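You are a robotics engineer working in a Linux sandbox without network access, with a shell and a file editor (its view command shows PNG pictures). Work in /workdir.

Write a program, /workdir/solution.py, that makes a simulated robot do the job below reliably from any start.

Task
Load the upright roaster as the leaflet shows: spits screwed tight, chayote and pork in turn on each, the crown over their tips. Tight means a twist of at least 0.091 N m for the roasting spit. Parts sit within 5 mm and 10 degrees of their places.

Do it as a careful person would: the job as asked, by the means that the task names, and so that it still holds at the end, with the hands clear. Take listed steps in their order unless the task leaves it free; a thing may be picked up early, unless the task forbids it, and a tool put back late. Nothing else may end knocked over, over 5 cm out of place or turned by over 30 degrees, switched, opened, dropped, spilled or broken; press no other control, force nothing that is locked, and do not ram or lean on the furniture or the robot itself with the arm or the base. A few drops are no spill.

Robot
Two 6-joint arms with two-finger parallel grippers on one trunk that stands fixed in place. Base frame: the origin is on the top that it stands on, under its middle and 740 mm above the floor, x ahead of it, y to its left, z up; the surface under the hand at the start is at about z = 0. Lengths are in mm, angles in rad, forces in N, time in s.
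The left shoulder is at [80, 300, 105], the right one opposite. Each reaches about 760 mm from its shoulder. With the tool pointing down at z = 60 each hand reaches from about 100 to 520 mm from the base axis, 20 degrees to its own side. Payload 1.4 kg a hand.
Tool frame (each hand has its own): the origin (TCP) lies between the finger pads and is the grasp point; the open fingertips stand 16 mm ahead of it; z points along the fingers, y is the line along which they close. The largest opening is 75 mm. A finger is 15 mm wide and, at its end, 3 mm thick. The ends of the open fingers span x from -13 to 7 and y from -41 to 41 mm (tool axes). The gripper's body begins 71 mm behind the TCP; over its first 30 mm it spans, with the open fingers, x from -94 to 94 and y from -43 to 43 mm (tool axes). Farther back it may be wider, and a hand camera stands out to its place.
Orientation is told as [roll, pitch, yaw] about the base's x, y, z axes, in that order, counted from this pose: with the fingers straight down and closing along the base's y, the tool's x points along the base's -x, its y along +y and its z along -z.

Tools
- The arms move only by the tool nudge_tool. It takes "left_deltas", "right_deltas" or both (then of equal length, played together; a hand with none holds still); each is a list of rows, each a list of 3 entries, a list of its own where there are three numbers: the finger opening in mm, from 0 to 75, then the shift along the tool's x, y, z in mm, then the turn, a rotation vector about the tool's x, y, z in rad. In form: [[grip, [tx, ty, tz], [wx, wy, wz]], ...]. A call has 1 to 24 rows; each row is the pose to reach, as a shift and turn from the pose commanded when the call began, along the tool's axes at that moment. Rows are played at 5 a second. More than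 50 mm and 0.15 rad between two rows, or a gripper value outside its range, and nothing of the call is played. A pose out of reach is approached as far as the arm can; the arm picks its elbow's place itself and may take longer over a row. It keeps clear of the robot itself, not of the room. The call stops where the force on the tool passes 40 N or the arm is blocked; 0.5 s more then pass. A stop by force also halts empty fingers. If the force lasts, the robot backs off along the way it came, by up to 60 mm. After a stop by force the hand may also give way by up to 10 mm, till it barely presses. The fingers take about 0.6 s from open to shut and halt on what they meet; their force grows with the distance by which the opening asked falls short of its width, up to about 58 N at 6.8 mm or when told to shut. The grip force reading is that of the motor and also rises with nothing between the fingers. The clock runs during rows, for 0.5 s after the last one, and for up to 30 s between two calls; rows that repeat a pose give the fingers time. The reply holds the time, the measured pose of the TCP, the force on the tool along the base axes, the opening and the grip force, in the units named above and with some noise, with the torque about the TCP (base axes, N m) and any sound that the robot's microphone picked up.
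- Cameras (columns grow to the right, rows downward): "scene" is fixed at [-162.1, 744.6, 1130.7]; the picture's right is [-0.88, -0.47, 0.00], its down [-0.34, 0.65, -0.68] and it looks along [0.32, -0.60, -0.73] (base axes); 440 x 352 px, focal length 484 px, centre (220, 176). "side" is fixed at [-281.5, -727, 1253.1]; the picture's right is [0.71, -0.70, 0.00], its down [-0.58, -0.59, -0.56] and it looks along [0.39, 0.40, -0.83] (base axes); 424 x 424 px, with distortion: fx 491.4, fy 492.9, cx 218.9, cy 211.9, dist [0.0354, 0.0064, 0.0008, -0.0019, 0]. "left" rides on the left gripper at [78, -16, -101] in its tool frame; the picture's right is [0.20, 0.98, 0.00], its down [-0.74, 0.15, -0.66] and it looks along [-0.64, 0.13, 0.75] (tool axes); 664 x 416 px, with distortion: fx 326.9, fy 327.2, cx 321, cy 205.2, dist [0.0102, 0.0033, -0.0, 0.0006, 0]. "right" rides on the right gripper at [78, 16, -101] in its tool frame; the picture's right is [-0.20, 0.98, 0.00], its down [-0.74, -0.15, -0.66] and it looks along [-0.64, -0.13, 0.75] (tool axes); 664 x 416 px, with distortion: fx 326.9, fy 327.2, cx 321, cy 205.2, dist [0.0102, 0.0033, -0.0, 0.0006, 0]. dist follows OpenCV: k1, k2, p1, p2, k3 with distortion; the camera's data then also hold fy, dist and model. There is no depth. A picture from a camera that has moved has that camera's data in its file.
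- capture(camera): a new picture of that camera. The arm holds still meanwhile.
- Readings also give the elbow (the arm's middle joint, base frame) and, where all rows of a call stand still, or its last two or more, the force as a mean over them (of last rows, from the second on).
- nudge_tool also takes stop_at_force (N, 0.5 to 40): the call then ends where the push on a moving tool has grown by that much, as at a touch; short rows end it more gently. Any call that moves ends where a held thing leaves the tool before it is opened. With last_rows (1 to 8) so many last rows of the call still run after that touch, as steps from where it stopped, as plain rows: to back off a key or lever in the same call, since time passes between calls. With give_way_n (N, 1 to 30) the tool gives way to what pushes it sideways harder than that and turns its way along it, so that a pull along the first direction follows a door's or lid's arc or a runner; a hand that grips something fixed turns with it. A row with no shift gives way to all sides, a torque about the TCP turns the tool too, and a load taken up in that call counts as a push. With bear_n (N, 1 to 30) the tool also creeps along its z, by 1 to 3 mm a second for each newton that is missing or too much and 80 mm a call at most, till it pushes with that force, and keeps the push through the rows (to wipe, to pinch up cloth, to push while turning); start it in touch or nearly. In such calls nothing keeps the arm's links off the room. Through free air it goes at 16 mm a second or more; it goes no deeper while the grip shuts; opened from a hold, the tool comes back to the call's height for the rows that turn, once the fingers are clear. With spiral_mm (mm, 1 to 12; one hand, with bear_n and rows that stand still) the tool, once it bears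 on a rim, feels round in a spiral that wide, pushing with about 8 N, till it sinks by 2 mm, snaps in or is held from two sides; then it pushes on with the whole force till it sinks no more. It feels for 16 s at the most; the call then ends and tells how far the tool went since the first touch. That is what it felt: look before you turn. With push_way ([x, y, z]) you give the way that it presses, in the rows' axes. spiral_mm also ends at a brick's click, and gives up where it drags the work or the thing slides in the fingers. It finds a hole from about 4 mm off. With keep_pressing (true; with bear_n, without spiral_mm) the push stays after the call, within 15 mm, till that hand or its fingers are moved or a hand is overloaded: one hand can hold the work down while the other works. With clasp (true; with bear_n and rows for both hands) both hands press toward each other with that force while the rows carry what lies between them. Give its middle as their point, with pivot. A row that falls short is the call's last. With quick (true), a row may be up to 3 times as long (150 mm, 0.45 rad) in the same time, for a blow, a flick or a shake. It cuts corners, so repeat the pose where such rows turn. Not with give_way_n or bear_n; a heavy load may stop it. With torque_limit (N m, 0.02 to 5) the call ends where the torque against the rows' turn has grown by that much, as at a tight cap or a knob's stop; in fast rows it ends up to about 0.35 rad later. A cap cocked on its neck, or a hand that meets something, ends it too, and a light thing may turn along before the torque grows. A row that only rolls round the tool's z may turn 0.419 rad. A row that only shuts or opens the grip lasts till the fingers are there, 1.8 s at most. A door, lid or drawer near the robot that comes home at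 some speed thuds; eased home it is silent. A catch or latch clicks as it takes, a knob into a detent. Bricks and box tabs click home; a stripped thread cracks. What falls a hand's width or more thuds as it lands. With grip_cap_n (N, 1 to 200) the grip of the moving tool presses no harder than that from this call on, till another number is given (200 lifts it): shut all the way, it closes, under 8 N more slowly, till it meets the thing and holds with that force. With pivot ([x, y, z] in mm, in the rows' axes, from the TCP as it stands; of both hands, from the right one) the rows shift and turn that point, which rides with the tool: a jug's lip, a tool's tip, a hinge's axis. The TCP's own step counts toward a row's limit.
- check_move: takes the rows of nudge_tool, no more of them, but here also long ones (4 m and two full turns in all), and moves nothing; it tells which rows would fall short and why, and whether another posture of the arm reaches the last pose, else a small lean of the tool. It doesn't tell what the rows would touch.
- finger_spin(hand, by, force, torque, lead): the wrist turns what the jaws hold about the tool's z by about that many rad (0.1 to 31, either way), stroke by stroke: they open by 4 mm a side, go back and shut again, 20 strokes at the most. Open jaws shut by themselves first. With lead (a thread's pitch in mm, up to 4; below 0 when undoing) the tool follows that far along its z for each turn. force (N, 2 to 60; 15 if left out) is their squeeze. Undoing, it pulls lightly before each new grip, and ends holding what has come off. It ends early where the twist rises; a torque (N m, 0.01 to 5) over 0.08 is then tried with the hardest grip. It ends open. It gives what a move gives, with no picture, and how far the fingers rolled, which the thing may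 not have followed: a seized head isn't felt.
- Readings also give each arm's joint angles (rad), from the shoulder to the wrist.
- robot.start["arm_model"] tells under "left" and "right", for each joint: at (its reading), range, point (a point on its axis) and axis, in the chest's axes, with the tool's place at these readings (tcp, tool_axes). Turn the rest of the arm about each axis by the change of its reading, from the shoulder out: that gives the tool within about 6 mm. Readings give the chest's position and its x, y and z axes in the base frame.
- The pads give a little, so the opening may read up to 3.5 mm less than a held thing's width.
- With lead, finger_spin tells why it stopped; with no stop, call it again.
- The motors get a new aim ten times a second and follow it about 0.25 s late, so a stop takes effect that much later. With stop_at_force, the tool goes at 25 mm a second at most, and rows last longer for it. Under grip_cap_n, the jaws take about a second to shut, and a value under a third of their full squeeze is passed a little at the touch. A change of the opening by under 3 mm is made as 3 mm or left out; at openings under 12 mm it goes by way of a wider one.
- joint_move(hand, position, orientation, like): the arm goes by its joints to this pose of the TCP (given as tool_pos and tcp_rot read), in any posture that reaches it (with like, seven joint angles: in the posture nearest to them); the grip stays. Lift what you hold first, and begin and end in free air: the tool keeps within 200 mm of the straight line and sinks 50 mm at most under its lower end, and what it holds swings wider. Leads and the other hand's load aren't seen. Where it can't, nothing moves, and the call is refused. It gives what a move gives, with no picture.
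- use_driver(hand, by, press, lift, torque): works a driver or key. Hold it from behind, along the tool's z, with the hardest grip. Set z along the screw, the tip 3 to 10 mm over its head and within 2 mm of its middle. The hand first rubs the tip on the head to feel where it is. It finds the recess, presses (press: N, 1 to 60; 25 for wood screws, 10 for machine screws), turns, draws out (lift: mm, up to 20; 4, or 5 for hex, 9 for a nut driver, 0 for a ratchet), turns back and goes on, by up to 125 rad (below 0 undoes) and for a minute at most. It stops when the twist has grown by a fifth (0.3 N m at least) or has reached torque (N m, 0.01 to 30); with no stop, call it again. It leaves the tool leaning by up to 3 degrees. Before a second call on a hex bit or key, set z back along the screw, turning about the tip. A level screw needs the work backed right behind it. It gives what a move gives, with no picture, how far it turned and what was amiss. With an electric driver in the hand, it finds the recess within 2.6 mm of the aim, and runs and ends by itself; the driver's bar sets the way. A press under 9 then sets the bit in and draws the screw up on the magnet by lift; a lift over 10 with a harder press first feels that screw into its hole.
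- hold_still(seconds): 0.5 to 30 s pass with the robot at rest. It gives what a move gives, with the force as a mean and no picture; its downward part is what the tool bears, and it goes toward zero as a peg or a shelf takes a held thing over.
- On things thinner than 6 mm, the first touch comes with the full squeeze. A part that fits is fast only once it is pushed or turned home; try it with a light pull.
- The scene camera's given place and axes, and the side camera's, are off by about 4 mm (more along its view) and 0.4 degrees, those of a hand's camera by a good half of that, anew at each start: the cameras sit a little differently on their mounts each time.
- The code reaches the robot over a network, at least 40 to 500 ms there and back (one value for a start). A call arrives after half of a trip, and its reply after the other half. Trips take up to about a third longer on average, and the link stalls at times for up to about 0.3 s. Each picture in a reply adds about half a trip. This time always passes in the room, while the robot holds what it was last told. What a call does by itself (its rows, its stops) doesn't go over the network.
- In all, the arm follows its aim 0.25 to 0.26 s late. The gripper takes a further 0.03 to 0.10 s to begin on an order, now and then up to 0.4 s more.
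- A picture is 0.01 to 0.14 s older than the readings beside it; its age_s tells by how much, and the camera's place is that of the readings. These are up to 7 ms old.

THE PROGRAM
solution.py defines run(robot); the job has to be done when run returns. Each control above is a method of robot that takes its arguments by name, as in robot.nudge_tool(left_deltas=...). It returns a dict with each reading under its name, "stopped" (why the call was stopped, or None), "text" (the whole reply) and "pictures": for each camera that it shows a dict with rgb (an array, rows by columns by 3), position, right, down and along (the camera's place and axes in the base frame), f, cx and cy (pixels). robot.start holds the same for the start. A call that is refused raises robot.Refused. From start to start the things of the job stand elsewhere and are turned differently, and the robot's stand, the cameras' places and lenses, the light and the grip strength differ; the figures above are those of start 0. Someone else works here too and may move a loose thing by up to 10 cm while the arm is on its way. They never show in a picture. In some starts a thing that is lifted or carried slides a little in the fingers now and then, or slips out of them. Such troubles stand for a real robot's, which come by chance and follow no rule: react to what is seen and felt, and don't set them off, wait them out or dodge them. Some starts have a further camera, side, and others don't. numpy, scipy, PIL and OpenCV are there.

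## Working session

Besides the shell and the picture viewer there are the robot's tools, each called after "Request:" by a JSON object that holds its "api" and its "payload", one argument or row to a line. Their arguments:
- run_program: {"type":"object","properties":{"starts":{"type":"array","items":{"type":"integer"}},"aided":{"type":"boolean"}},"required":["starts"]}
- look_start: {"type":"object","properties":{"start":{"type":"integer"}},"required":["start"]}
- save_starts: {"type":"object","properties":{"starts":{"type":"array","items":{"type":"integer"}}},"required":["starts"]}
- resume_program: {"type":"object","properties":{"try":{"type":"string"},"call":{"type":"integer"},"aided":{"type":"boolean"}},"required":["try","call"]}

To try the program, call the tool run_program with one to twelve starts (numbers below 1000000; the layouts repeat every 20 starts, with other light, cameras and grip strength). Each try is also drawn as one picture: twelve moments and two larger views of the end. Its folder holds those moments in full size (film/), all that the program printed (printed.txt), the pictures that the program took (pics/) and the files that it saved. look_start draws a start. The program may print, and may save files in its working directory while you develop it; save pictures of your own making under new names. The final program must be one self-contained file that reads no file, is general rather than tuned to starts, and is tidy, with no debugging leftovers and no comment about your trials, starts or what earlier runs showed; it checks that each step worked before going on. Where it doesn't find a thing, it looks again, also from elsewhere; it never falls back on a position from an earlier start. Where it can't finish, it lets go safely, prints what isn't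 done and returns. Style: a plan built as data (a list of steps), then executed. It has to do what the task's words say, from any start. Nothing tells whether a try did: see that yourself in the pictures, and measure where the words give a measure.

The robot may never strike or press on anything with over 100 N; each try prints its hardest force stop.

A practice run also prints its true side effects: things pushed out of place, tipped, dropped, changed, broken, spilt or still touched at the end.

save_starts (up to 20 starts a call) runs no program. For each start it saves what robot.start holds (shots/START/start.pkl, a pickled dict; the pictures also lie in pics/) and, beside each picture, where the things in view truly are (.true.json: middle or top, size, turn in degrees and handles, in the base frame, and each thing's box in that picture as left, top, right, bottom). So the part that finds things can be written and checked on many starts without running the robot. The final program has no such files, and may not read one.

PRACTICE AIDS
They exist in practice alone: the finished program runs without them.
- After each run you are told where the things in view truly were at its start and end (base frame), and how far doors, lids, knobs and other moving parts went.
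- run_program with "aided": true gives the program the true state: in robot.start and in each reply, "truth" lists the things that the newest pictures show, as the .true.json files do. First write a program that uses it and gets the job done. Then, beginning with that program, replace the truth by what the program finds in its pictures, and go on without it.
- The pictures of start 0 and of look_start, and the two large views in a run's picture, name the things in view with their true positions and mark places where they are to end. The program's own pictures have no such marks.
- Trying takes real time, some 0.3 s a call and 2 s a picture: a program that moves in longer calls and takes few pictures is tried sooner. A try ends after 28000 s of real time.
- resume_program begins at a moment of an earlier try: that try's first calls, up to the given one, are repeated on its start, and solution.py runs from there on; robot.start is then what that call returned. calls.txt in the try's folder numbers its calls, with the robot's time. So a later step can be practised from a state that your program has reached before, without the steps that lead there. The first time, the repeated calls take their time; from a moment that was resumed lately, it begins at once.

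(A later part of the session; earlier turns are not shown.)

```bash
cd /workdir && grep -l BUG runs/051_*/log.txt; grep -c leant runs/051_*/log.txt; grep -i "leant" runs/051_*/printed.txt runs/051_*/calls.txt | head; cat lg.sh; ./lg.sh 051_start91 18 | cut -c1-220 | head -150
```

```text
runs/051_start77/log.txt:0
runs/051_start78/log.txt:0
runs/051_start79/log.txt:0
runs/051_start80/log.txt:0
runs/051_start82/log.txt:0
runs/051_start86/log.txt:0
runs/051_start91/log.txt:0
runs/051_start96/log.txt:0
#!/bin/bash
# lg.sh run step [-a]: log from step on
f=$(ls -d /workdir/runs/$1* | tail -1)/log.txt
if [ "$3" = "-a" ]; then sed -n "/=== step $2 /,\$p" $f; else sed -n "/=== step $2 /,\$p" $f | grep -v '^ *[0-9.]* *#[0-9]'; fi | grep -v "< sight_held\|> sight\|> peek\|< peek\|> loose\|> best_\|> settle\|> lower\|stroke_room\|best_turn\|> let_go\|< loose" | sed 's/; the commanded.*//; s/stopped in row/STOP/; s/the force on the tool changed by as much as was asked/touch/; s/{.grip_cap_n.: 200}//; s/nudge //; s/stop_at_force/s/; s/  */ /g; s/ cpu[0-9.]*//; s/fits\///; s/\[ /[/g; s/ \]/]/g' | cut -c1-${W:-170}
1862.4 === step 18 put a pork round on spit 3 (layer 4) call 1135
1862.4 > slip_on Pork 2
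1862.4 > fetch Pork 2
1862.4 > bring_closer [pork @[116.9 -179.4 8.5] tilt0 yaw-1] {right,left} 7.64
1862.4 < bring_closer False
1862.4 > take_hold right pork @[116.9 -179.4 8.5] tilt0 yaw-1 arr
1862.4 > examine right pork @[116.9 -179.4 8.5] tilt0 yaw-1 [116.1 -179.6 46.5] arr
1873.1 fit 1142_086_pork pork @[129.4 -177.8 8.5] tilt0 yaw-1 moved [12.5 1.6 0.] turn [0. 0. 0.] share 0.30 vs truth [10.4 1.2 -11.5] tilt90 yaw72
1877.3 < settle [0. -0.2 0.3]
1884.6 < lower 0.55
1885.8 > grasp right pork @[129.4 -177.8 11.] tilt0 yaw-1
1890.2 < grasp TROUBLE the fingers didn't shut on the pork round
1890.2 < take_hold TROUBLE the fingers didn't shut on the pork round
1890.2 < fetch TROUBLE the fingers didn't shut on the pork round
1890.2 < slip_on TROUBLE the fingers didn't shut on the pork round
1890.2 > recover
1893.7 > look_round [116.9 -179.4 0.]
1915.6 > restock [view1160,view1164,view1170] [116.9 -179.4 0.] 130.00
1915.6 > slip_on Pork 2
1915.6 > fetch Pork 2
1915.6 > survey left
1929.6 OFF left [-1.1 6.6 -1.2] dq [-0.5 -0.3 0.2 -0.8 1.1 -0.4] q [-33.5 29. 64.6 82.6 60.5 48.9] slack 0.05
1973.3 < survey [view1188,view1192,view1196]
1973.3 > survey right
2026.8 < survey [view1236,view1240,view1244]
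2026.8 > restock [view1188,view1192,view1196] [347.4 -45.2 0.] 620
2026.8 stock crown@[459.5 -282.9 10.] tilt0 yaw63 share 0.50 vs truth [16.5 2.1 0.] tilt0 yaw92
2026.8 < restock None
2026.8 < fetch TROUBLE no pork round is to be seen
2026.8 < slip_on TROUBLE no pork round is to be seen
2026.8 > recover
2026.8 > slip_on Pork 2
2026.8 > fetch Pork 2
2026.8 > survey left
2087.1 < survey [view1294,view1298,view1302]
2087.1 > survey right
2149.4 < survey [view1344,view1348,view1352]
2149.4 > restock [view1294,view1298,view1302] [347.4 -45.2 0.] 620
2149.4 stock crown@[461.2 -284.8 10.] tilt0 yaw62 share 0.46 vs truth [18.2 0.2 0.] tilt0 yaw92
2149.4 < restock None
2149.4 < fetch TROUBLE no pork round is to be seen
2149.4 < slip_on TROUBLE no pork round is to be seen
2149.4 > recover
2149.4 > slip_on Pork 2
2149.4 > fetch Pork 2
2149.4 > survey left
2202.9 < survey [view1400,view1404,view1408]
2202.9 > survey right
2252.8 < survey [view1443,view1447,view1451]
2252.8 > restock [view1400,view1404,view1408] [347.4 -45.2 0.] 620
2252.8 stock crown@[457.8 -283.8 10.] tilt0 yaw62 share 0.52 vs truth [14.8 1.2 0.] tilt0 yaw92
2252.8 < restock None
2252.8 < fetch TROUBLE no pork round is to be seen
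2252.8 < slip_on TROUBLE no pork round is to be seen
2252.8 > recover
2252.8 > slip_on Pork 2
2252.8 > fetch Pork 2
2252.8 > survey left
2300.3 < survey [view1494,view1498,view1502]
2300.3 > survey right
2355.2 < survey [view1533,view1537,view1541]
2355.2 > restock [view1494,view1498,view1502] [347.4 -45.2 0.] 620
2355.2 stock crown@[460.7 -284.9 10.] tilt0 yaw62 share 0.47 vs truth [17.7 0.1 0.] tilt0 yaw92
2355.2 stock pork @[109.4 -187.8 18.1] tilt34 yaw5 share 0.39 vs truth [0.4 -1.8 -1.9] tilt90 yaw24
2355.2 < restock None
2355.2 > bring_closer [pork @[109.4 -187.8 18.1] tilt34 yaw5] {right,left} 4.12
2355.2 < bring_closer False
2355.2 > take_hold right pork @[109.4 -187.8 18.1] tilt34 yaw5 arr
2355.2 > examine right pork @[109.4 -187.8 18.1] tilt34 yaw5 [113.4 -189.5 55.1] arr
2375.5 fit 1588_087_pork pork @[105. -185.6 18.1] tilt34 yaw5 moved [-4.4 2.2 0.] turn [0. 0. 0.] share 0.31 vs truth [-4. 0.4 -1.9] tilt90 yaw24
2375.5 < take_hold TROUBLE every grip is too close to the robot
2375.5 > bring_closer [pork @[105. -185.6 18.1] tilt34 yaw5] {right,left} 5.24
2375.5 < bring_closer False
2375.5 > take_hold right pork @[105. -185.6 18.1] tilt34 yaw5 arr
2375.5 > examine right pork @[105. -185.6 18.1] tilt34 yaw5 [108.4 -187.9 55.2] arr
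2391.8 fit 1613_088_pork pork @[102.7 -183.9 18.1] tilt34 yaw5 moved [-2.3 1.7 0.] turn [0. 0. 0.] share 0.19 vs truth [-6.3 2.1 -1.9] tilt90 yaw24
2391.8 < sight TROUBLE the pork round is not where it was
2394.6 fit 1617_089_pork pork @[103.3 -183.3 18.1] tilt34 yaw5 moved [-1.7 2.3 0.] turn [0. 0. 0.] share 0.19 vs truth [-5.7 2.7 -1.9] tilt90 yaw24
2394.6 < sight TROUBLE the pork round is not where it was
2394.6 < examine TROUBLE the pork round is not where it was
2394.6 < take_hold TROUBLE the pork round is not where it was
2394.6 < fetch TROUBLE the pork round is not where it was
2394.6 < slip_on TROUBLE the pork round is not where it was
2394.6 > recover
2399.2 > look_round [105. -185.6 0.]
2419.4 > restock [view1623,view1627,view1632] [105. -185.6 0.] 130.00
2419.4 stock pork @[108.1 -187.6 8.5] tilt0 yaw1 share 0.28 vs truth [-0.9 -1.6 -11.5] tilt90 yaw24
2419.4 > slip_on Pork 2
2419.4 > fetch Pork 2
2419.4 > bring_closer [pork @[108.1 -187.6 8.5] tilt0 yaw1] {right,left} 9.24
2419.4 < bring_closer False
2419.4 > take_hold right pork @[108.1 -187.6 8.5] tilt0 yaw1 arr
2419.4 > examine right pork @[108.1 -187.6 8.5] tilt0 yaw1 [110.3 -186.3 46.2] arr
2432.0 fit 1649_090_pork pork @[108.1 -188.7 8.5] tilt0 yaw1 moved [0. -1. 0.] turn [0. 0. 0.] share 0.11 vs truth [-0.9 -2.7 -11.5] tilt90 yaw24
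2432.0 < sight TROUBLE the pork round is not where it was
2434.9 fit 1653_091_pork pork @[108.8 -190. 8.5] tilt0 yaw1 moved [0.7 -2.3 0.] turn [0. 0. 0.] share 0.11 vs truth [-0.2 -4. -11.5] tilt90 yaw24
2434.9 < sight TROUBLE the pork round is not where it was
2434.9 < examine TROUBLE the pork round is not where it was
2434.9 < take_hold TROUBLE the pork round is not where it was
2434.9 < fetch TROUBLE the pork round is not where it was
2434.9 < slip_on TROUBLE the pork round is not where it was
2434.9 > recover
2439.7 > look_round [108.1 -187.6 0.]
2462.3 > restock [view1659,view1663,view1667] [108.1 -187.6 0.] 130.00
2462.3 > slip_on Pork 2
2462.3 > fetch Pork 2
2462.3 > survey left
2506.5 < survey [view1684,view1688,view1692]
2506.5 > survey right
2559.2 < survey [view1724,view1728,view1732]
2559.2 > restock [view1684,view1688,view1692] [347.4 -45.2 0.] 620
2559.2 stock crown@[458.8 -285.5 10.] tilt0 yaw62 share 0.52 vs truth [15.8 -0.5 0.] tilt0 yaw92
2559.2 < restock None
2559.2 < fetch TROUBLE no pork round is to be seen
2559.2 < slip_on TROUBLE no pork round is to be seen
2559.2 > recover
2559.2 > slip_on Pork 2
2559.2 > fetch Pork 2
2559.2 > survey left
2609.7 < survey [view1775,view1779,view1783]
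2609.7 > survey right
2660.6 < survey [view1818,view1822,view1826]
2660.6 > restock [view1775,view1779,view1783] [347.4 -45.2 0.] 620
2660.6 stock crown@[459.5 -284.8 10.] tilt0 yaw62 share 0.51 vs truth [16.5 0.2 0.] tilt0 yaw92
2660.6 < restock None
2660.6 < fetch TROUBLE no pork round is to be seen
2660.6 < slip_on TROUBLE no pork round is to be seen
2660.6 > recover
```

View /workdir/runs/051_start91/film.png

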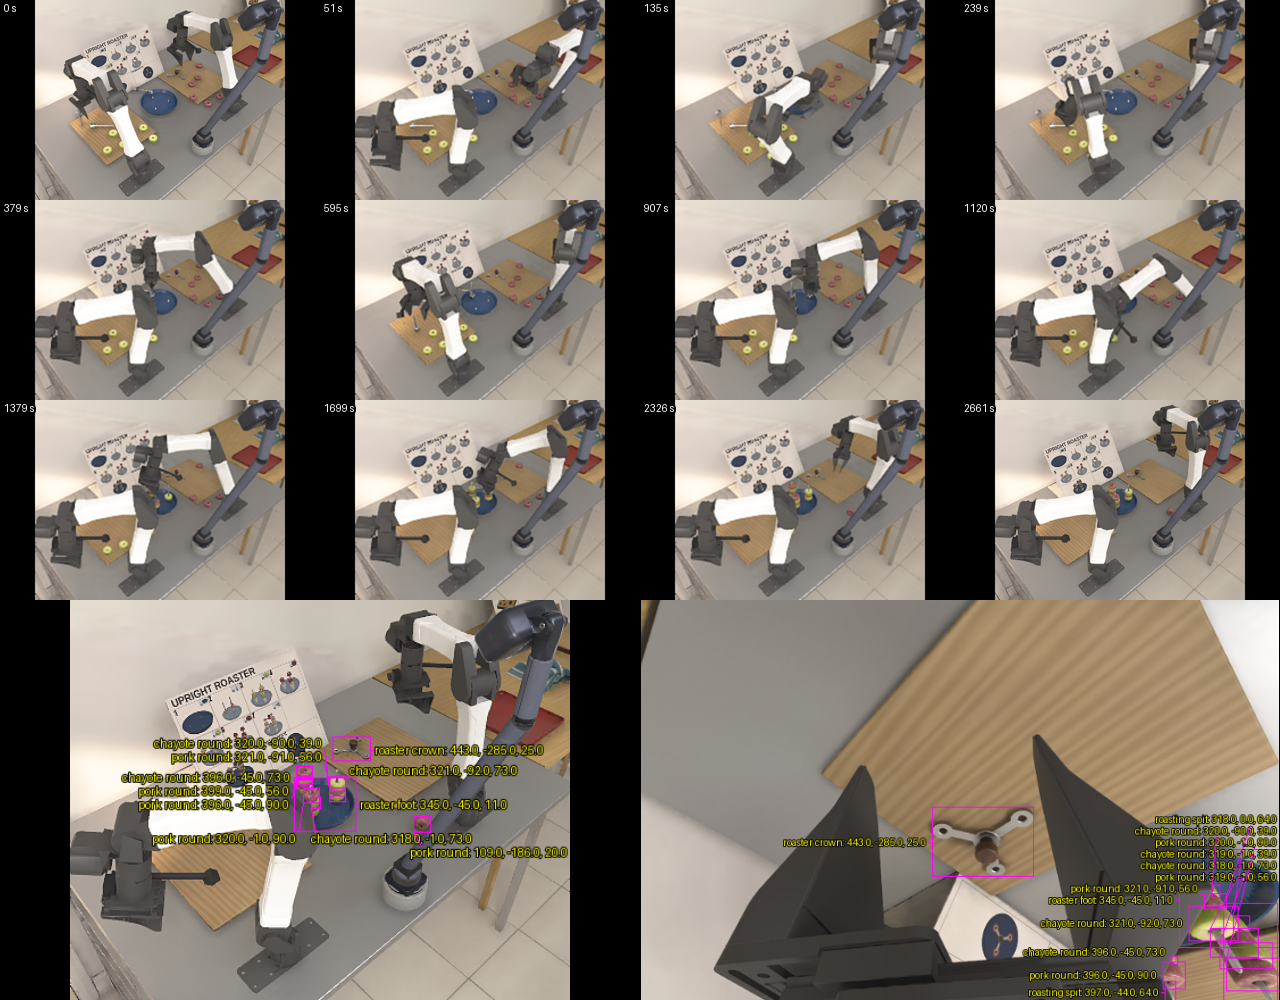

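```bash
cd /workdir && cat src/d_parts.py
```

```text
# ---------------------------------------------------------------- the parts' shapes
def balls(centres, radius):
    centres = np.reshape(centres, (-1, 3))
    return np.column_stack([centres, np.broadcast_to(radius, len(centres))])


def between(a, b):
    """The gap between two sets of balls."""
    return np.min(norm(a[..., None, :3] - b[:, :3]) - a[..., None, 3] - b[:, 3], axis=(-1, -2), initial=np.inf)


def stroke(a, b, count, weight=1.0):
    """Points along a straight edge, with tangents as long as each point counts."""
    a, b = np.array(a, float), np.array(b, float)
    return a + (b - a) * (np.arange(count)[:, None] + 0.5) / count, np.tile(weight * (b - a) / count, (count, 1))


def hoop(centre, radius, count, weight=1.0):
    out = heading(np.arange(count) * 2 * np.pi / count)
    return centre + radius * out, np.cross(Z, out) * weight * radius * 2 * np.pi / count


def flanks(eye, radius, low, high, count):
    """The two lines that a cylinder round z shows to each eye."""
    spread = np.arccos(np.minimum(radius / apart(eye, 0 * Z), 1))
    points, tangents = stroke(low * Z, high * Z, count)
    return [(points + radius * heading(bearing(eye) + side * spread)[:, None], -side * tangents) for side in (-1, 1)]


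def drum(eye, radius, low, high, count=24, rounded=0.0):
    """The edges that a solid cylinder shows; with rounded rims, only its outline."""
    radius, low, high = radius - rounded, low + rounded, high - rounded
    found = flanks(eye, radius, low, high, count // 6)
    for height, up in ((low, -1), (high, 1)):
        points, tangents = hoop(height * Z, radius, count)
        wall, face = eye[:, :2] @ points[:, :2].T > radius ** 2, up * (eye[:, 2:] - height) > 0
        seen = up * (1.0 * wall - face) if rounded else wall | face
        found.append((points, tangents * seen[..., None]))
    return [(p + rounded * unit(np.cross(t, p - eye[:, None])), t) for p, t in found]


def grips(heights, pitches, best_pitch, yaws=(0,), leans=(0,)):
    """Ways to hold a thing round its axis: the pads' heights, the tool's axes, and a cost for each."""
    height, yaw, pitch, lean = (a.ravel() for a in np.meshgrid(heights, yaws, pitches, leans))
    cost = ((pitch - best_pitch) / 20) ** 2 + ((height - heights[0]) / 30) ** 2 + (yaw / 40) ** 2 + (lean / 4) ** 2
    return height, tool_axes(yaw * DEG, pitch * DEG, lean * DEG), cost


class Thing:
    """A rigid part. Its kind gives its shape, in its own axes: balls that cover it and the edges that an eye sees."""

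    EDGES, PARTS, LEAST, share = "all_edges", (), 0.27, 1.0

    def __init__(self, pos, axes=np.eye(3)):
        self.pos, self.axes = np.array(pos, float), np.array(axes, float)

    def at(self, local):
        return self.pos + np.asarray(local, float) @ self.axes.T

    def moved(self, pos, axes):
        thing = copy.copy(self)
        thing.pos, thing.axes = pos, axes
        return thing

    def seen_from(self, p, axes):
        return self.moved((self.pos - p) @ axes, axes.T @ self.axes)

    def carried_by(self, p, axes):
        return self.moved(p + axes @ self.pos, axes @ self.axes)

    def adopt(self, other):
        self.pos, self.axes = other.pos, other.axes

    def balls(self):
        return balls(self.at(self.BALLS[:, :3]), self.BALLS[:, 3])

    def bounds(self):
        """Points a little outside the thing."""
        centres, radii = self.balls()[:, :3], self.BALLS[:, 3:]
        return centres + (radii + 3) * unit(centres - self.middle)

    @property
    def middle(self):
        return self.at(self.BALLS[:, :3].mean(0))

    @property
    def tilt(self):
        return np.arccos(np.clip(self.axes[2, 2], -1, 1))

    @property
    def upright(self):
        return self.tilt < 45 * DEG

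    def righted(self):
        """How a held thing comes to stand between the fingers, when it is let go on the ground."""
        return self

    def has_its_colour(self, view):
        """Bare metal has none to go by."""
        return True

    @property
    def doubt(self):
        """A cost for going after a thing that the pictures barely bore out."""
        return 60 * max(self.LEAST + 0.09 - self.share, 0)

    @property
    def play(self):
        """How far off its pose may be when the hand comes for it."""
        return self.PLAY

    def holds(self, held=None):
        """Tool poses for each way to hold the thing (or for the way it is held), at each turn in which it looks the same."""
        turns = self.axes @ rot(np.outer(np.arange(self.TURNS) * 2 * np.pi / self.TURNS, Z))
        if held is not None:
            axes = turns[None] @ held.axes.T
            return self.pos - axes @ held.pos, axes
        height, axes, _ = self.GRIPS
        axes = turns @ axes[:, None]
        return self.at(np.outer(height, Z))[:, None] - axes @ PAD, axes


class Round(Thing):
    """Its origin is its middle; the hole runs along z."""

    EDGES, TURNS, BOTTOM, TOP = "colour_edges", 24, -ROUND_H / 2, ROUND_H / 2
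    WIDTH, OPENING, SQUEEZE, LIFT = 39.0, 54.0, 3, 28.0
    PLAY, PLAY_IN_HAND, PLAY_IN_PLACE = ((5, 5, 0), (0, 0, 0)), ((3, 0.7, 1.5), (1.5, 4, 0)), ((2, 2, 4), (0, 0, 0))
    GRIPS = grips([0.0], range(-30, 41, 5), 10)
    BALLS = np.concatenate([balls(circle(0 * Z, 12.5, n=10), 8.5), balls(0 * Z, 8.5)])

    def edges(self, eye):
        mouth, tangents = hoop(0 * Z, HOLE_R - 0.3, 12, 1.5)
        return drum(eye, ROUND_R, self.BOTTOM, self.TOP, 30, 3.0) + [(mouth + np.sign(eye[:, None, 2:]) * 7.5 * Z, tangents)]

    def has_its_colour(self, view):
        uv = view.project(self.at(np.concatenate([circle(self.TOP * Z, r) for r in (9, 13, 17)])))
        shown = {kind: view.sample(np.float32(kind.colour(view)), uv)[view.shows(uv)].sum() for kind in (Chayote, Pork)}
        return shown[type(self)] > max(12, 0.6 * sum(shown.values()))


class Chayote(Round):
    name = "chayote round"

    @staticmethod
    def colour(view):
        return (view.red < 0.07 + 0.1 * view.blue) & (view.blue < np.where(view.grey > 215, -0.1, -0.2))


class Pork(Round):
    name = "pork round"

    @staticmethod
    def colour(view):
        return (view.red + 0.6 * view.blue > 0.2) & (view.blue > -0.17) & (view.red > 0.2)


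class Nut(Thing):
    """A spit's lower end. The hand leans so that the rod passes between its slide and its camera."""

    name, LEAST, TURNS = "nut", 0.2, 36
    WIDTH, OPENING, SQUEEZE, LIFT = 27.5, 42.0, 200, 18.0
    PLAY = (2.5, 2.5, 0), (0, 0, 0)
    GRIPS = grips([14.0], [-15, -19, -23], -19, leans=[0, -4, 4, -8, 8])
    BALLS = np.concatenate([balls(circle(z * Z, 8, n=6), 7.0) for z in (7, 15)])

    def edges(self, eye):
        return drum(eye, NUT_R - 0.3, 0.3, NUT_H - 0.3)


class Facets(Nut):
    def edges(self, eye):
        points, tangents = stroke(2 * Z, 17 * Z, 2)
        return [(points + NUT_R * heading(bearing(eye) + a * DEG)[:, None], tangents) for a in range(-50, 51, 20)]


class Rod(Thing):
    BALLS = balls(np.outer(np.arange(25, 110, 6), Z), 3.5)

    def edges(self, eye, low=NUT_H + 2):
        return flanks(eye, ROD_R, low, SPIT_L - 5, 12) + flanks(eye, ROD_R / 2, SPIT_L - 4, SPIT_L, 2)


class Spit(Thing):
    """Its origin is the middle of the nut's underside; z runs to the tip."""

    name, PARTS, LEAST = "spit", (Nut, Rod, Facets), 0.24
    TURNS, BOTTOM, TOP = 36, 0.0, SPIT_L
    WIDTH, OPENING, SQUEEZE, LIFT = 6.0, 24.0, 200, 50.0
    PLAY, PLAY_IN_HAND = ((5, 5, 0), (0, 0, 0)), ((1.5, 0.5, 1), (1, 2, 0))
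    GRIPS = grips([80.0, 68.0, 56.0, 92.0], range(-10, 36, 5), 0)
    PINCHES = np.array(list(itertools.product([92, 80, 66, 46], [0, 180], range(-30, 41, 5), range(-21, 22, 7))), float).T
    STEEPEST, ROCK = 62 * DEG, 17 * DEG
    BALLS = np.concatenate([Nut.BALLS, Rod.BALLS])

    def edges(self, eye):
        return [edge for part in self.PARTS for edge in part.edges(self, eye)]

    @property
    def play(self):
        return self.PLAY if self.upright else ((5, 5, 3), (0, 0, 3))

    @property
    def lean(self):
        """How far a held spit still leans when the hand has swung it as near to upright as it can."""
        return max(np.pi - self.tilt - self.STEEPEST, 0.0)

    def righted(self):
        if self.lean > self.ROCK:
            return self
        hinge = unit(np.cross(Z, self.axes[:, 2]))
        edge, turn = self.pos + NUT_R * np.cross(self.axes[:, 2], hinge), rot(self.lean * hinge)
        return self.moved(edge + turn @ (self.pos - edge), turn @ self.axes)

    def pinches(self, chosen=slice(None)):
        """Tool poses that have the rod, as it lies, between the fingertips."""
        along, flip, pitch, lean = self.PINCHES[:, chosen, None]
        axes = rot(lean * DEG * self.axes[:, 2]) @ tool_axes(bearing(self.axes[:, 2]) + flip[..., 0] * DEG, pitch[..., 0] * DEG)
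        return self.at(along * Z) - axes @ PINCH, axes


class Crown(Thing):
    """Its origin is the middle of its underside; one eye lies along x."""

    name, TURNS, BOTTOM, TOP = "crown", 3, 0.0, KNOB_Z
    WIDTH, OPENING, SQUEEZE, LIFT = 23.5, 40.0, 30, 30.0
    PLAY, PLAY_IN_HAND, PLAY_IN_PLACE = ((5, 5, 2), (0, 0, 3)), ((2, 0.7, 2), (1, 3, 3)), ((2, 2, 3), (0, 0, 2))
    GRIPS = grips([21.0], range(-10, 31, 5), 10, yaws=range(-45, 61, 15))
    BALLS = np.concatenate([balls(circle(2 * Z, r, n=3), 6.0) for r in (16, 26, 36)] + [balls([[0, 0, 8], [0, 0, 20]], 13)]
                           + [balls(circle(eye, 8, n=6), 4.5) for eye in circle(3 * Z, STUD_CIRCLE, n=3)])

    def edges(self, eye):
        middle = STUD_CIRCLE * X + CROWN_H * Z
        arm = [hoop(middle, 12, 14), hoop(middle, 4.4, 10, 1.5)] + [stroke([18, y, 5], [40, y, 5], 3) for y in (-6.2, 6.2)]
        turns = rot(np.outer(np.arange(3) * 120 * DEG, Z))
        return drum(eye, KNOB_R, 16, KNOB_Z, 18, 2.0) + [(p @ turn.T, t @ turn.T) for turn in turns for p, t in arm]


class Roaster(Thing):
    """The foot with what has been put on it. Its origin is on the table; the first stud lies along x."""

    name, LEAST = "roaster", 0.2
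    STUDS = circle(FLOOR_Z * Z, STUD_CIRCLE, n=3)
    BALLS = balls(circle(15 * Z, FOOT_R - 6, n=60), 8.0)

    def __init__(self, pos, yaw=0.0):
        super().__init__(at_height(pos, 0), rot(yaw * Z))
        self.stacks = [], [], [], []

    def level(self, k):
        """The height of the place for the next part on a stud."""
        return FLOOR_Z + (NUT_H + ROUND_H * (len(self.stacks[k]) - 1) if self.stacks[k] else 0)

    def place(self, kind, k):
        """A part in its place: next on a stud or, in the middle, over all three."""
        return kind(at_height(self.pos if k == MIDDLE else self.at(self.STUDS[k]), self.level(k % MIDDLE) - kind.BOTTOM), self.axes)

    def balls(self):
        local = [self.BALLS] + [balls(circle(self.level(0) * Z, r, n=3), 18.0) for r in (0, 25, 52) if self.stacks[MIDDLE]]
        for k, stud in enumerate(self.STUDS):
            local.append(Spit(stud).balls() if self.stacks[k] else balls(stud + 8 * Z, 4.0))
            local += [Round(stud + (NUT_H + ROUND_H * (i + 0.5)) * Z).balls() for i in range(len(self.stacks[k]) - 1)]
        local = np.concatenate(local)
        return balls(self.at(local[:, :3]), local[:, 3])

    def edges(self, eye):
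        found = [hoop(RIM_Z * Z, FOOT_R, 90, 0.5)]
        for k, stud in enumerate(self.STUDS):
            if self.stacks[k]:
                edges = Rod.edges(self, eye - stud, self.level(k) - FLOOR_Z + 1)
            else:
                edges = [(p, 2 * t) for p, t in drum(eye - stud, STUD_R, 0, STUD_H, 12, 0.5)]
            found += [(p + stud, t) for p, t in edges]
        return found


class Leaflet(Thing):
    """Its origin is the middle of its lower edge; x points behind it."""

    LEAN, HALF, LENGTH = 30 * DEG, 210.0, 295.0
    BALLS = balls(np.outer(np.linspace(-HALF, HALF, 9), Y), 1.0)

    def edges(self, eye):
        up = 150 * np.array([np.sin(self.LEAN), 0, np.cos(self.LEAN)])
        corners = [side * self.HALF * Y for side in (-1, 1)]
        return [stroke(*corners, 40)] + [stroke(corner, corner + up, 12, 1.5) for corner in corners]


# ---------------------------------------------------------------- fitting a part to pictures
def match(thing, pos, axes, view, field):
    """For each pose, how many millimetres of the thing's edges the picture bears out, and how many it could."""
    eye = np.einsum("ni,nij->nj", view.pos - pos, axes)
    parts = [[np.broadcast_to(a, (len(pos),) + a.shape[-2:]) for a in part] for part in thing.edges(eye)]
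    points, tangents = (np.concatenate(a, 1).astype(np.float32) for a in zip(*parts))
    turn = (np.swapaxes(axes, 1, 2) @ view.axes).astype(np.float32)
    local, tangents = (points - eye[:, None].astype(np.float32)) @ turn, tangents @ turn
    along = tangents[..., :2] - local[..., :2] * tangents[..., 2:] / np.maximum(local[..., 2:], 1)
    uv = view.pixel(local)
    seen, length = view.sample(field, uv), norm(along) + 1e-6
    u, v = along[..., 0], along[..., 1]
    shown = view.shows(uv)
    agree = (seen[..., 0] * (v * v - u * u) - seen[..., 1] * 2 * u * v) / length
    return (agree * shown).sum(1), (length * shown).sum(1)


def blurred(thing, view, mm):
    field, pixels = getattr(view, thing.EDGES), mm * view.scale(thing.middle)
    return cv2.GaussianBlur(field, (0, 0), pixels) * np.hypot(1, pixels / 1.2) if pixels > 0.5 else field


def freedoms(shift=(0, 0, 0), turn=(0, 0, 0), axes=np.eye(3)):
    """The ways in which a pose may be off, as rows of shift and turn, each one standard deviation long."""
    rows = np.kron(np.eye(2), axes.T) * np.concatenate([shift, np.multiply(turn, DEG)])[:, None]
    return rows[norm(rows) > 0]


def fit(thing, views, ways, blur=2.5, about=None, count=120, rounds=9):
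    """Move a thing the given ways till its edges lie best on the pictures'. Gives it, with the share borne out."""
    chance = np.random.default_rng(0)
    about = thing.middle if about is None else about
    weights = unit([min(view.scale(thing.middle), 1.6) for view in views]) ** 2

    def poses(x):
        turns = rot(x @ ways[:, 3:])
        return about + x @ ways[:, :3] + turns @ (thing.pos - about), turns @ thing.axes

    mean, spread = np.zeros(len(ways)), 1.3 * np.eye(len(ways))
    for i, mm in enumerate(blur * 0.7 ** np.arange(rounds)):
        x = mean + chance.normal(size=(count * (3 if i == 0 else 1), len(ways))) @ spread.T
        x[0] = mean
        score = sum(w * match(thing, *poses(x), view, blurred(thing, view, mm))[0] for w, view in zip(weights, views))
        best = x[np.argsort(1.5 * norm(x) ** 2 - score)[:count // 8]]
        mean = best.mean(0)
        spread = np.linalg.cholesky(0.8 * np.cov(best.T).reshape(len(ways), -1) + 0.2 * spread @ spread.T)
    pos, axes = poses(mean[None])
    thing = thing.moved(pos[0], axes[0])
    thing.share = borne_out(thing, views)
    return thing


def borne_out(thing, views):
    """The share of a thing's edges that the pictures bear out; where it has parts, each must show."""
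    if thing.PARTS:
        parts = thing.PARTS if len(views) > 1 and not thing.upright else thing.PARTS[:2]
        shares = [max(borne_out(part(thing.pos, thing.axes), views), 0) for part in parts]
        return float(np.prod(shares) ** (1 / len(shares)))
    found, could = 0.0, 1e-9
    for view in views:
        slack = np.concatenate([[0 * Z], circle(0 * Z, 1.2, view.pos - thing.pos, 6)]) * (len(views) > 1)
        a, b = match(thing, thing.pos + slack, np.tile(thing.axes, (7, 1, 1)), view, blurred(thing, view, 0.6))
        weight = min(view.scale(thing.middle), 1.6) ** 2
        found, could = found + weight * a.max(), could + weight * max(b[0], 15)
    return float(found / could)


def best_views(thing, views, most):
    """The pictures that show a thing whole and large."""
    points = thing.balls()[:, :3]
    grades = np.array([view.shows(view.project(points), 8).mean() ** 3 * view.focal[0] / norm(view.pos - thing.middle)
                       * np.sqrt(max(unit(view.pos - thing.middle)[2], 0)) for view in views])
    return [views[i] for i in np.argsort(-grades)[:most] if grades[i] > max(0.15, 0.35 * grades.max())]
```

```bash
cd /workdir && cat src/d_stock.py; sed -n 120,345p src/g_job.py
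```

```text
# ---------------------------------------------------------------- what lies on the table
CELL = 3.0


def grid(low, high, z, step=CELL):
    return np.moveaxis(np.mgrid[low[0]:high[0]:step, low[1]:high[1]:step, z:z + 1][..., 0], 0, -1).astype(float)


def sharpness(view, points):
    """Pixels to the millimetre that a picture gives to level ground at some points."""
    d = points - view.pos
    return view.shows(view.project(points)) * np.minimum(np.maximum(-d[..., 2], 0) * view.focal[0] / norm(d) ** 2, 1.2)


def from_above(views, cells, layers):
    """The mean of some picture layers at cells of the table, and how well each cell was seen."""
    total, weight = 0, np.full(cells.shape[:-1], 1e-4)
    for view in views:
        w = sharpness(view, cells) ** 3
        total = total + w[..., None] * view.sample(np.float32(np.dstack(layers(view) + [view.free])), view.project(cells))
        weight += w
        view.shed()
    return np.moveaxis(total[..., :-1] / weight[..., None], -1, 0), weight ** (1 / 3)


def disc_mean(image, radius):
    disc = np.float32(cv2.getStructuringElement(cv2.MORPH_ELLIPSE, (2 * round(radius / CELL) + 1,) * 2))
    return cv2.filter2D(np.float32(image), -1, disc / disc.sum(), borderType=cv2.BORDER_CONSTANT)


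def peaks(points, scores, distance, most):
    """Indices of the best scores, none close to a better one."""
    scores, found = np.array(scores, float), []
    while len(found) < most and len(scores) and scores.max() > 0:
        found.append(np.argmax(scores))
        scores[norm(points - points[found[-1]]) < distance] = 0
    return found


class Ground:
    """The height of the table, its two boards and the dish."""

    def __init__(self, foot, views):
        self.foot, self.middle, self.boards = foot, foot.pos[1], []
        cells = grid(foot.pos - [300, 520, 0], foot.pos + [260, 520, 0], BOARD_Z)
        (wood,), _ = from_above(views, cells, lambda v: [(v.blue < -0.17) & (v.red > 0.07) & (v.red + v.blue < 0.04)])
        for patch in blobs(opened(wood > 0.6, 5), 4000)[:2]:
            middle, size, angle = cv2.minAreaRect(np.float32(cells[patch][:, :2]))
            self.boards.append((at_height(middle, 0), rot(angle * DEG * Z), np.array(size) / 2 + 1))
        if len(self.boards) < 2:
            raise Trouble("the two boards don't show")
        middle = max((middle for middle, _, _ in self.boards), key=lambda middle: middle[1])
        self.pegs = balls(middle + [[111, y, BOARD_Z + 5] for y in (-70, 10, 90)], 5.0)
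        far = max(middle[0] + np.abs(axes[0, :2]) @ half for middle, axes, half in self.boards)
        self.leaflet = refit(Leaflet([far + 3, foot.pos[1], 1]), views, freedoms((6, 15, 0), (0, 0, 1)), 8)

    def barred(self, points):
        """Where no loose thing can lie: under the leaflet, off the table or at the robot's feet."""
        x, y, _ = np.moveaxis((points - self.leaflet.pos) @ self.leaflet.axes, -1, 0)
        feet = (points[..., 0] < 110) & (np.abs(np.abs(points[..., 1]) - 300) < 110) | (apart(points, 0 * Z) < 90)
        return (x > -5) & (np.abs(y) < Leaflet.HALF) | (np.abs(points[..., 1] - self.middle) > TABLE_HALF) | feet

    def off_boards(self, points):
        """How far points lie outside the boards; below 0 on them."""
        return np.min([(np.abs((points - middle) @ axes)[..., :2] - half).max(-1) for middle, axes, half in self.boards], 0)

    def height(self, points, slack=0.0):
        r = apart(points, self.foot.pos)
        return np.select([r < FOOT_R - 14 - slack, r < FOOT_R + slack, self.off_boards(points) < slack], [FLOOR_Z, RIM_Z, BOARD_Z], 0.0)

    def level_off(self, thing):
        """Set a thing flat on the ground, where it seems to lie so."""
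        heights = self.height(circle(thing.pos, 8.0, n=8))
        on_edge = np.ptp(self.height(circle(thing.pos, 24.0, n=16))) > 0
        if thing.tilt < (11 if on_edge else 25) * DEG:
            z = heights[np.argmin(np.abs(heights - thing.BOTTOM - thing.pos[2]))]
            thing.pos, thing.axes = at_height(thing.pos, z - thing.BOTTOM), rot(bearing(thing.axes[:, 0]) * Z)

    def laid_spits(self, nuts, yaws):
        """Poses in which spits would rest, with their nuts at some places."""
        nuts = nuts * [1, 1, 0] + (self.height(nuts, 5.0) + NUT_R)[:, None] * Z
        s = np.arange(40.0, 101.0, 12.0)
        under = self.height(nuts[:, None] + s[:, None] * heading(yaws)[:, None])
        slope = ((under + ROD_R - nuts[:, 2:]) / s).max(1)
        axes = rot(yaws[:, None] * Z) @ rot((np.pi / 2 - np.arctan(slope))[:, None] * Y)
        return nuts - axes[..., 2] * NUT_H / 2, axes


def scan(thing, pos, axes, views):
    """The share of a thing's edges that the pictures bear out, for each of many rough poses; where it has parts, each must show."""
    if thing.PARTS:
        return np.prod([scan(part(0 * Z), pos, axes, views).clip(0) for part in thing.PARTS[:2 if axes[0, 2, 2] > 0.7 else 3]], 0)
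    middles = pos + axes @ thing.BALLS[:, :3].mean(0)
    grades = np.array([sharpness(view, middles) ** 2 for view in views])
    grades *= (grades >= np.sort(grades, 0)[-min(4, len(views))]) & (grades > 0.3 * grades.max(0))
    found, could = np.zeros(len(pos)), np.zeros(len(pos))
    for view, grade in zip(views, grades):
        chosen = np.nonzero(grade)[0]
        if len(chosen):
            field = blurred(thing.moved(np.median(pos[chosen], 0), np.eye(3)), view, 2.5)
            for part in np.array_split(chosen, 1 + len(chosen) // 2000):
                a, b = match(thing, pos[part], axes[part], view, field)
                found[part] += grade[part] * a
                could[part] += grade[part] * (b + 60)
            view.shed()
    return found / np.maximum(could, 1e-9)


def refit(thing, views, ways, most=5):
    views = best_views(thing, views, most)
    if not views:
        thing.share = 0.0
        return thing
    thing = fit(thing, views, ways)
    for view in views:
        view.shed()
    return thing


def take_stock(views, cells, ground, wanted, known):
    """Find things among some cells of the table, besides the known; wanted tells how many there can be of each kind."""
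    (green, red, busy), seen = from_above(views, cells, lambda v: [Chayote.colour(v), Pork.colour(v), norm(v.all_edges)])
    usable = (seen > 0.3) & ~ground.barred(cells)
    found = []
    for kind, colour in ((Chayote, green), (Pork, red)):
        fill = disc_mean(colour, 19)[usable]
        for i in peaks(cells[usable], fill - 0.3, 30, 8):
            found.append(refit(kind(at_height(cells[usable][i], 15)), views, freedoms((4, 4, 5), (14, 14, 0))))
            ground.level_off(found[-1])
    for thing in found:
        usable &= apart(cells, thing.pos) > 27
    places, busy = cells[::2, ::2][usable[::2, ::2]], disc_mean(busy, 14)[::2, ::2][usable[::2, ::2]]
    level = places * [1, 1, 0] + ground.height(places)[:, None] * Z
    places = places[np.argsort(-busy)[:max(len(places) // 12, 150)]]
    if wanted[Crown] and len(places):
        pos, yaws = np.repeat(places, 15, 0), np.tile(np.arange(15) * 8 * DEG, len(places))
        pos[:, 2], axes = ground.height(pos), rot(yaws[:, None] * Z)
        for i in peaks(pos, scan(Crown(0 * Z), pos, axes, views), 30, 3):
            found.append(refit(Crown(pos[i], axes[i]), views, freedoms((3, 3, 3), (2, 2, 4))))
            ground.level_off(found[-1])
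    if wanted[Spit] and len(places):
        pos, axes = ground.laid_spits(np.repeat(places, 72, 0), np.tile(np.arange(72) * 5 * DEG, len(places)))
        for i in peaks(np.hstack([pos, 40 * axes[..., 2]]), scan(Spit(0 * Z), pos, axes, views), 25, 10 + 2 * wanted[Spit]):
            found.append(refit(Spit(pos[i], axes[i]), views, freedoms((3, 3, 4), (3, 3, 0), axes[i])))
        for i in peaks(level, scan(Spit(0 * Z), level, np.tile(np.eye(3), (len(level), 1, 1)), views), 25, 4):
            found.append(refit(Spit(level[i]), views, freedoms((3, 3, 0))))
    kept = []
    for thing in sorted(found, key=lambda thing: -thing.share):
        room_left = sum(type(other) is type(thing) for other in kept) < wanted[type(thing)]
        inside = between(balls(thing.balls()[:, :3], 0)[:, None], np.concatenate([other.balls() for other in kept + known])) < 0
        if room_left and thing.share > thing.LEAST and inside.mean() < 0.1:
            kept.append(thing)
    return kept
        behind = (cells[:, 0] > foot[0] + 150) & (np.abs(cells[:, 1] - foot[1]) < 170)
        cells = cells[(cells[:, 1] * arm.side > -30) & (apart(cells, foot) > 90) & (apart(cells, arm.chain.base) > 75) & ~behind]
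        return self.look_from(arm, covering(self.room, self.use(arm), cells, 13, next(self.seed)))

    def take_bearings(self):
        """Find the roaster, calibrate both arms on it, and map the table."""
        self.room.ground, self.room.things, views = None, [], []
        for arm in self.arms:
            arm.rest()
        self.room.roaster = Roaster(self.spot_foot())
        for i, arm in enumerate(self.by_distance(self.room.roaster.pos)):
            views += self.calibrate(arm, i == 0)
            views += self.survey(arm)
        roaster = self.room.roaster
        reaches = np.min([apart(roaster.at(roaster.STUDS), arm.chain.base) for arm in self.arms], 0)
        roaster.axes = roaster.axes @ rot(np.argmax(reaches) * 120 * DEG * Z)
        self.room.ground = Ground(roaster, views)
        self.restock(views, roaster.pos, 620)

    def restock(self, views, place, radius):
        """Replace what is known of the things round a place by what new pictures show."""
        room = self.room
        stacks = room.roaster.balls()[len(Roaster.BALLS):]
        cells = grid(np.maximum(place - radius - 60, [40, -900, 0]), np.minimum(place + radius + 60, [640, 900, 0]), 20)
        room.things = [thing for thing in room.things if apart(thing.middle, place) > radius]
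        found = take_stock([view.without(stacks) for view in views], cells, room.ground, self.counts, room.things + [room.roaster])
        room.things += [thing for thing in found if apart(thing.middle, place) < radius + 15]

    def look_over(self, place, radius):
        """Pictures of the surroundings of a place."""
        cells = grid(place - radius, place + radius, BOARD_Z, 20).reshape(-1, 3)
        cells = cells[(apart(cells, place) < radius) & ~self.room.ground.barred(cells)]
        views = []
        for arm in self.by_distance(place):
            if len(views) < 3 and len(cells):
                views += self.look_from(self.use(arm), covering(self.room, arm, cells, 5, next(self.seed), 3))
        return views

    def look_round(self, place, radius=130.0):
        """Look afresh at the things round a place."""
        if views := self.look_over(place, radius):
            self.restock(views, place, radius)

    def loose(self, kind):
        """The things of a kind that are still to be put on; looks over the whole table when none is known."""
        if not any(type(thing) is kind for thing in self.room.things):
            self.restock([view for arm in self.arms for view in self.survey(arm)], self.room.roaster.pos, 620)
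        things = [thing for thing in self.room.things if type(thing) is kind]
        if not things:
            raise Trouble(f"no {kind.name} is to be seen")
        return things

    def sight(self, thing, view, play):
        """Correct a thing's pose by a picture."""
        found = fit(thing, [view], freedoms(*play))
        if found.share < thing.LEAST:
            raise Missing(f"the {thing.name} is not where it was")
        thing.adopt(found)

    def examine(self, arm, thing, p, axes):
        """Correct a thing's pose by a picture from near a tool pose or, failing that, from higher up."""
        arm.opening = OPEN
        with contextlib.suppress(Missing):
            return self.sight(thing, self.peek(self.use(arm), p, axes, thing.bounds()), thing.play)
        return self.sight(thing, self.peek(arm, p + 45 * Z, axes, thing.bounds()), thing.play)

    def sight_held(self, arm, view, play=None):
        """Correct how a thing sits in the hand by a picture."""
        p, axes = view.tool
        thing = arm.held.carried_by(p, axes)
        frame = orthonormal(np.column_stack([np.cross(axes[:, 1], thing.axes[:, 2]), axes[:, 1], thing.axes[:, 2]]))
        found = fit(thing, [view], freedoms(*(play or thing.PLAY_IN_HAND), frame), about=p + axes @ PAD)
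        if found.share < thing.LEAST:
            raise Trouble(f"the {thing.name} doesn't sit in the hand as it should")
        arm.held = found.seen_from(p, axes)
        return found


# ---------------------------------------------------------------- moving things
DETOUR, DEAR = 7.0, 100.0
cost_of = operator.itemgetter(0)


def cheapest(costs):
    if not np.isfinite(costs.min()):
        raise NoWay("no grip is within reach")
    return np.unravel_index(np.argmin(costs), costs.shape)


class Handler(Scout):
    """Picks things up, stands spits on their nuts and lays things down."""

    site = None  # where the hand is at work

    def pick_costs(self, arm, thing, held=None):
        """For each grip and turn, how awkward it is to take a thing from where it rests, or to leave it there."""
        return self.room.costs(arm, *thing.holds(held), (0, thing.LIFT if held is None else 25), thing.OPENING, [thing])

    def hold_costs(self, arm, thing, later):
        """For each grip and turn, the whole cost of taking a thing, given what it costs later on."""
        return self.pick_costs(arm, thing) + later + thing.GRIPS[2][:, None] + thing.doubt

    def admitted(self, arm, costs, p, axes):
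        """The cheapest of some tool poses that the robot's guard admits, with a little to spare."""
        for _ in range(20):
            choice = cheapest(costs)
            q = arm.chain.solve(p[choice] + 4 * unit(arm.chain.base - p[choice]) - 4 * Z, axes[choice])[0]
            if arm.admits(q):
                return choice
            costs[choice] = np.inf
            arm.shunned.append(q)
        raise NoWay("every grip is too close to the robot")

    def take_hold(self, arm, thing, later):
        """Look at a thing, and shut the fingers on it. Gives the grip and turn."""
        self.site = thing.middle
        p, axes = (a[cheapest(self.hold_costs(arm, thing, later))] for a in thing.holds())
        self.examine(arm, thing, p + thing.LIFT * Z, axes)
        choice = self.admitted(arm, self.hold_costs(arm, thing, later) + 4 * norm(rotvec(axes.T @ thing.holds()[1])), *thing.holds())
        p, axes = (a[choice] for a in thing.holds())
        arm.opening = thing.OPENING
        self.room.go(arm, p + thing.LIFT * Z, axes)
        arm.settle(p + thing.LIFT * Z, axes, PAD, 1.5)
        feel = isinstance(thing, Round) and thing.tilt == 0
        high = arm.lower(p, axes, 5.0, 8.0 if feel else 0.0, 6.0)
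        if high is not None:
            if high > 9:
                raise Trouble(f"the fingers met something above the {thing.name}")
            if feel:
                thing.pos[2] = (arm.pose()[0] + np.concatenate(fingers(arm.gap)) @ axes.T)[:, 2].min() - thing.BOTTOM
            arm.line(arm.pose()[0] + 1.5 * Z)
        self.grasp(arm, thing)
        return choice

    def grasp(self, arm, thing):
        """Shut the fingers on a thing; that brings its axis midway between the pads."""
        if abs(arm.grip(0, thing.SQUEEZE) - thing.WIDTH) > 3.5:
            raise Trouble(f"the fingers didn't shut on the {thing.name}")
        held = arm.held = thing.seen_from(*arm.pose())
        held.pos[1] -= held.at((PAD - held.pos) @ held.axes[:, 2] * Z)[1]
        self.room.things = [other for other in self.room.things if other is not thing]

    def let_go(self, arm):
        """Open the fingers and draw them up; gives the thing where it was left."""
        thing = arm.held.righted().carried_by(*arm.pose())
        arm.held = None
        arm.grip(thing.OPENING)
        arm.lift(thing.LIFT)
        return thing

    def spots(self, thing, arms):
        """The thing at rest on free level places, those first that suit some arms best."""
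        ground, reach = self.room.ground, apart(thing.BALLS, 0 * Z).max() + 9
        places = grid([150, ground.middle - 450], [480, ground.middle + 450], 0, 20).reshape(-1, 3)
        places[:, 2] = ground.height(places)
        level = (np.abs(ground.off_boards(places)) > reach + 3) & (apart(places, ground.foot.pos) > FOOT_R + reach + 10)
        places = places[level & (between(balls(places + 10 * Z, reach)[:, None], self.room.clutter([thing])) > 18)]
        effort = sum(((apart(places, arm.chain.base) - 320) / 80) ** 2 for arm in arms) + apart(places, thing.pos) / 60 / len(arms) ** 2
        for i in peaks(places, np.exp(-effort / 10), 30, 30):
            for yaw in (0, 40, 80)[:3 if thing.TURNS == 3 else 1]:
                yield thing.moved(places[i] - thing.BOTTOM * Z, rot(yaw * DEG * Z))

    def lay_down(self, arm, spot):
        """Leave the held thing at a spot."""
        choice = cheapest(self.pick_costs(arm, spot, arm.held.righted()))
        p, axes = (a[choice] for a in spot.holds(arm.held.righted()))
        self.room.go(arm, p + 25 * Z, axes)
        self.site = spot.pos
        with contextlib.suppress(Trouble):
            self.sight_held(arm, self.look(arm))
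        p, axes = (a[choice] for a in spot.holds(arm.held.righted()))
        arm.settle(p + 25 * Z, axes, arm.held.pos, 2.0)
        if (arm.lower(p, axes, 8.0, 2.0 if isinstance(spot, Round) else 12.0, 6.0) or 0) > 15:
            raise Trouble(f"something is in the {spot.name}'s way")
        spot.pos[:2] = self.let_go(arm).pos[:2]
        self.room.things.append(spot)

    def best_spot(self, arm, thing, held, onward):
        """Where an arm best leaves a thing that it holds so, and what that costs; dear if no arm can take it on from there."""
        lying, offers = isinstance(held, Spit) and held.lean > Spit.ROCK, [(np.inf, None)]
        for rank, spot in enumerate(self.beds(thing, arm) if lying else self.spots(thing, [arm, *onward][:2])):
            cost = self.pick_costs(arm, spot, held.righted()).min() + rank / 4
            if cost < min(offers, key=cost_of)[0]:
                sequels = self.pinch_offers([spot], True) if lying else self.hold_offers([spot], onward)
                offers.append((cost + min([DEAR] + [offer[0] for offer in sequels]) * bool(onward), spot))
            if len(offers) > 4 and min(offers, key=cost_of)[0] < DEAR:
                break
        return min(offers, key=cost_of)

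    def put_aside(self, arm, onward):
        """Lay the held thing down; where it can be, at a spot from which some arm can take it on."""
        _, spot = self.best_spot(arm, arm.held.carried_by(*arm.pose()), arm.held, onward)
        if spot is None:
            raise Trouble(f"there is no free place for the {arm.held.name}")
        self.lay_down(arm, spot)

    def unload(self, arm):
        """Free a hand: lay its load aside or, failing that, set it down where it is."""
        try:
            arm.lift(20)
            self.put_aside(arm, {})
        except Trouble:
            if arm.held is not None:
                arm.line(at_height(arm.pose()[0], TIP_Z), step=4.0, stop_at_force=4)
                self.room.things.append(self.let_go(arm))

    def hold_offers(self, things, onward):
        """Costs with the arm and thing that can be had for them, given what each grip costs each arm later on; cheapest first."""
        offers = [(self.hold_costs(arm, thing, later).min(), arm, thing, later) for arm, later in onward.items() for thing in things]
        return sorted((offer for offer in offers if np.isfinite(offer[0])), key=cost_of)

    def bring_closer(self, things, onward, direct):
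        """Move one of some things to where an arm can take it on, if that is cheaper than the direct way. Tells whether it was."""
        for cost, arm, thing, _ in self.hold_offers(things, dict.fromkeys(self.arms, DETOUR)) if direct > DETOUR else ():
            for spot in self.spots(thing, [arm, next(iter(onward))]) if cost < direct else ():
                later = self.pick_costs(arm, spot).min(1, keepdims=True)
                if self.hold_costs(arm, thing, later + DETOUR).min() < direct and self.hold_offers([spot], onward):
                    self.take_hold(arm, thing, later)
                    arm.lift(thing.LIFT)
                    self.put_aside(arm, onward)
                    return True
        return False

    def pinch_offers(self, spits, to_stand):
        """Costs with the arm, lying spit and pinch that can be had for them, cheapest first; to stand it up, or only to move it."""
        offers, (along, _, pitch, roll) = [], Spit.PINCHES
```

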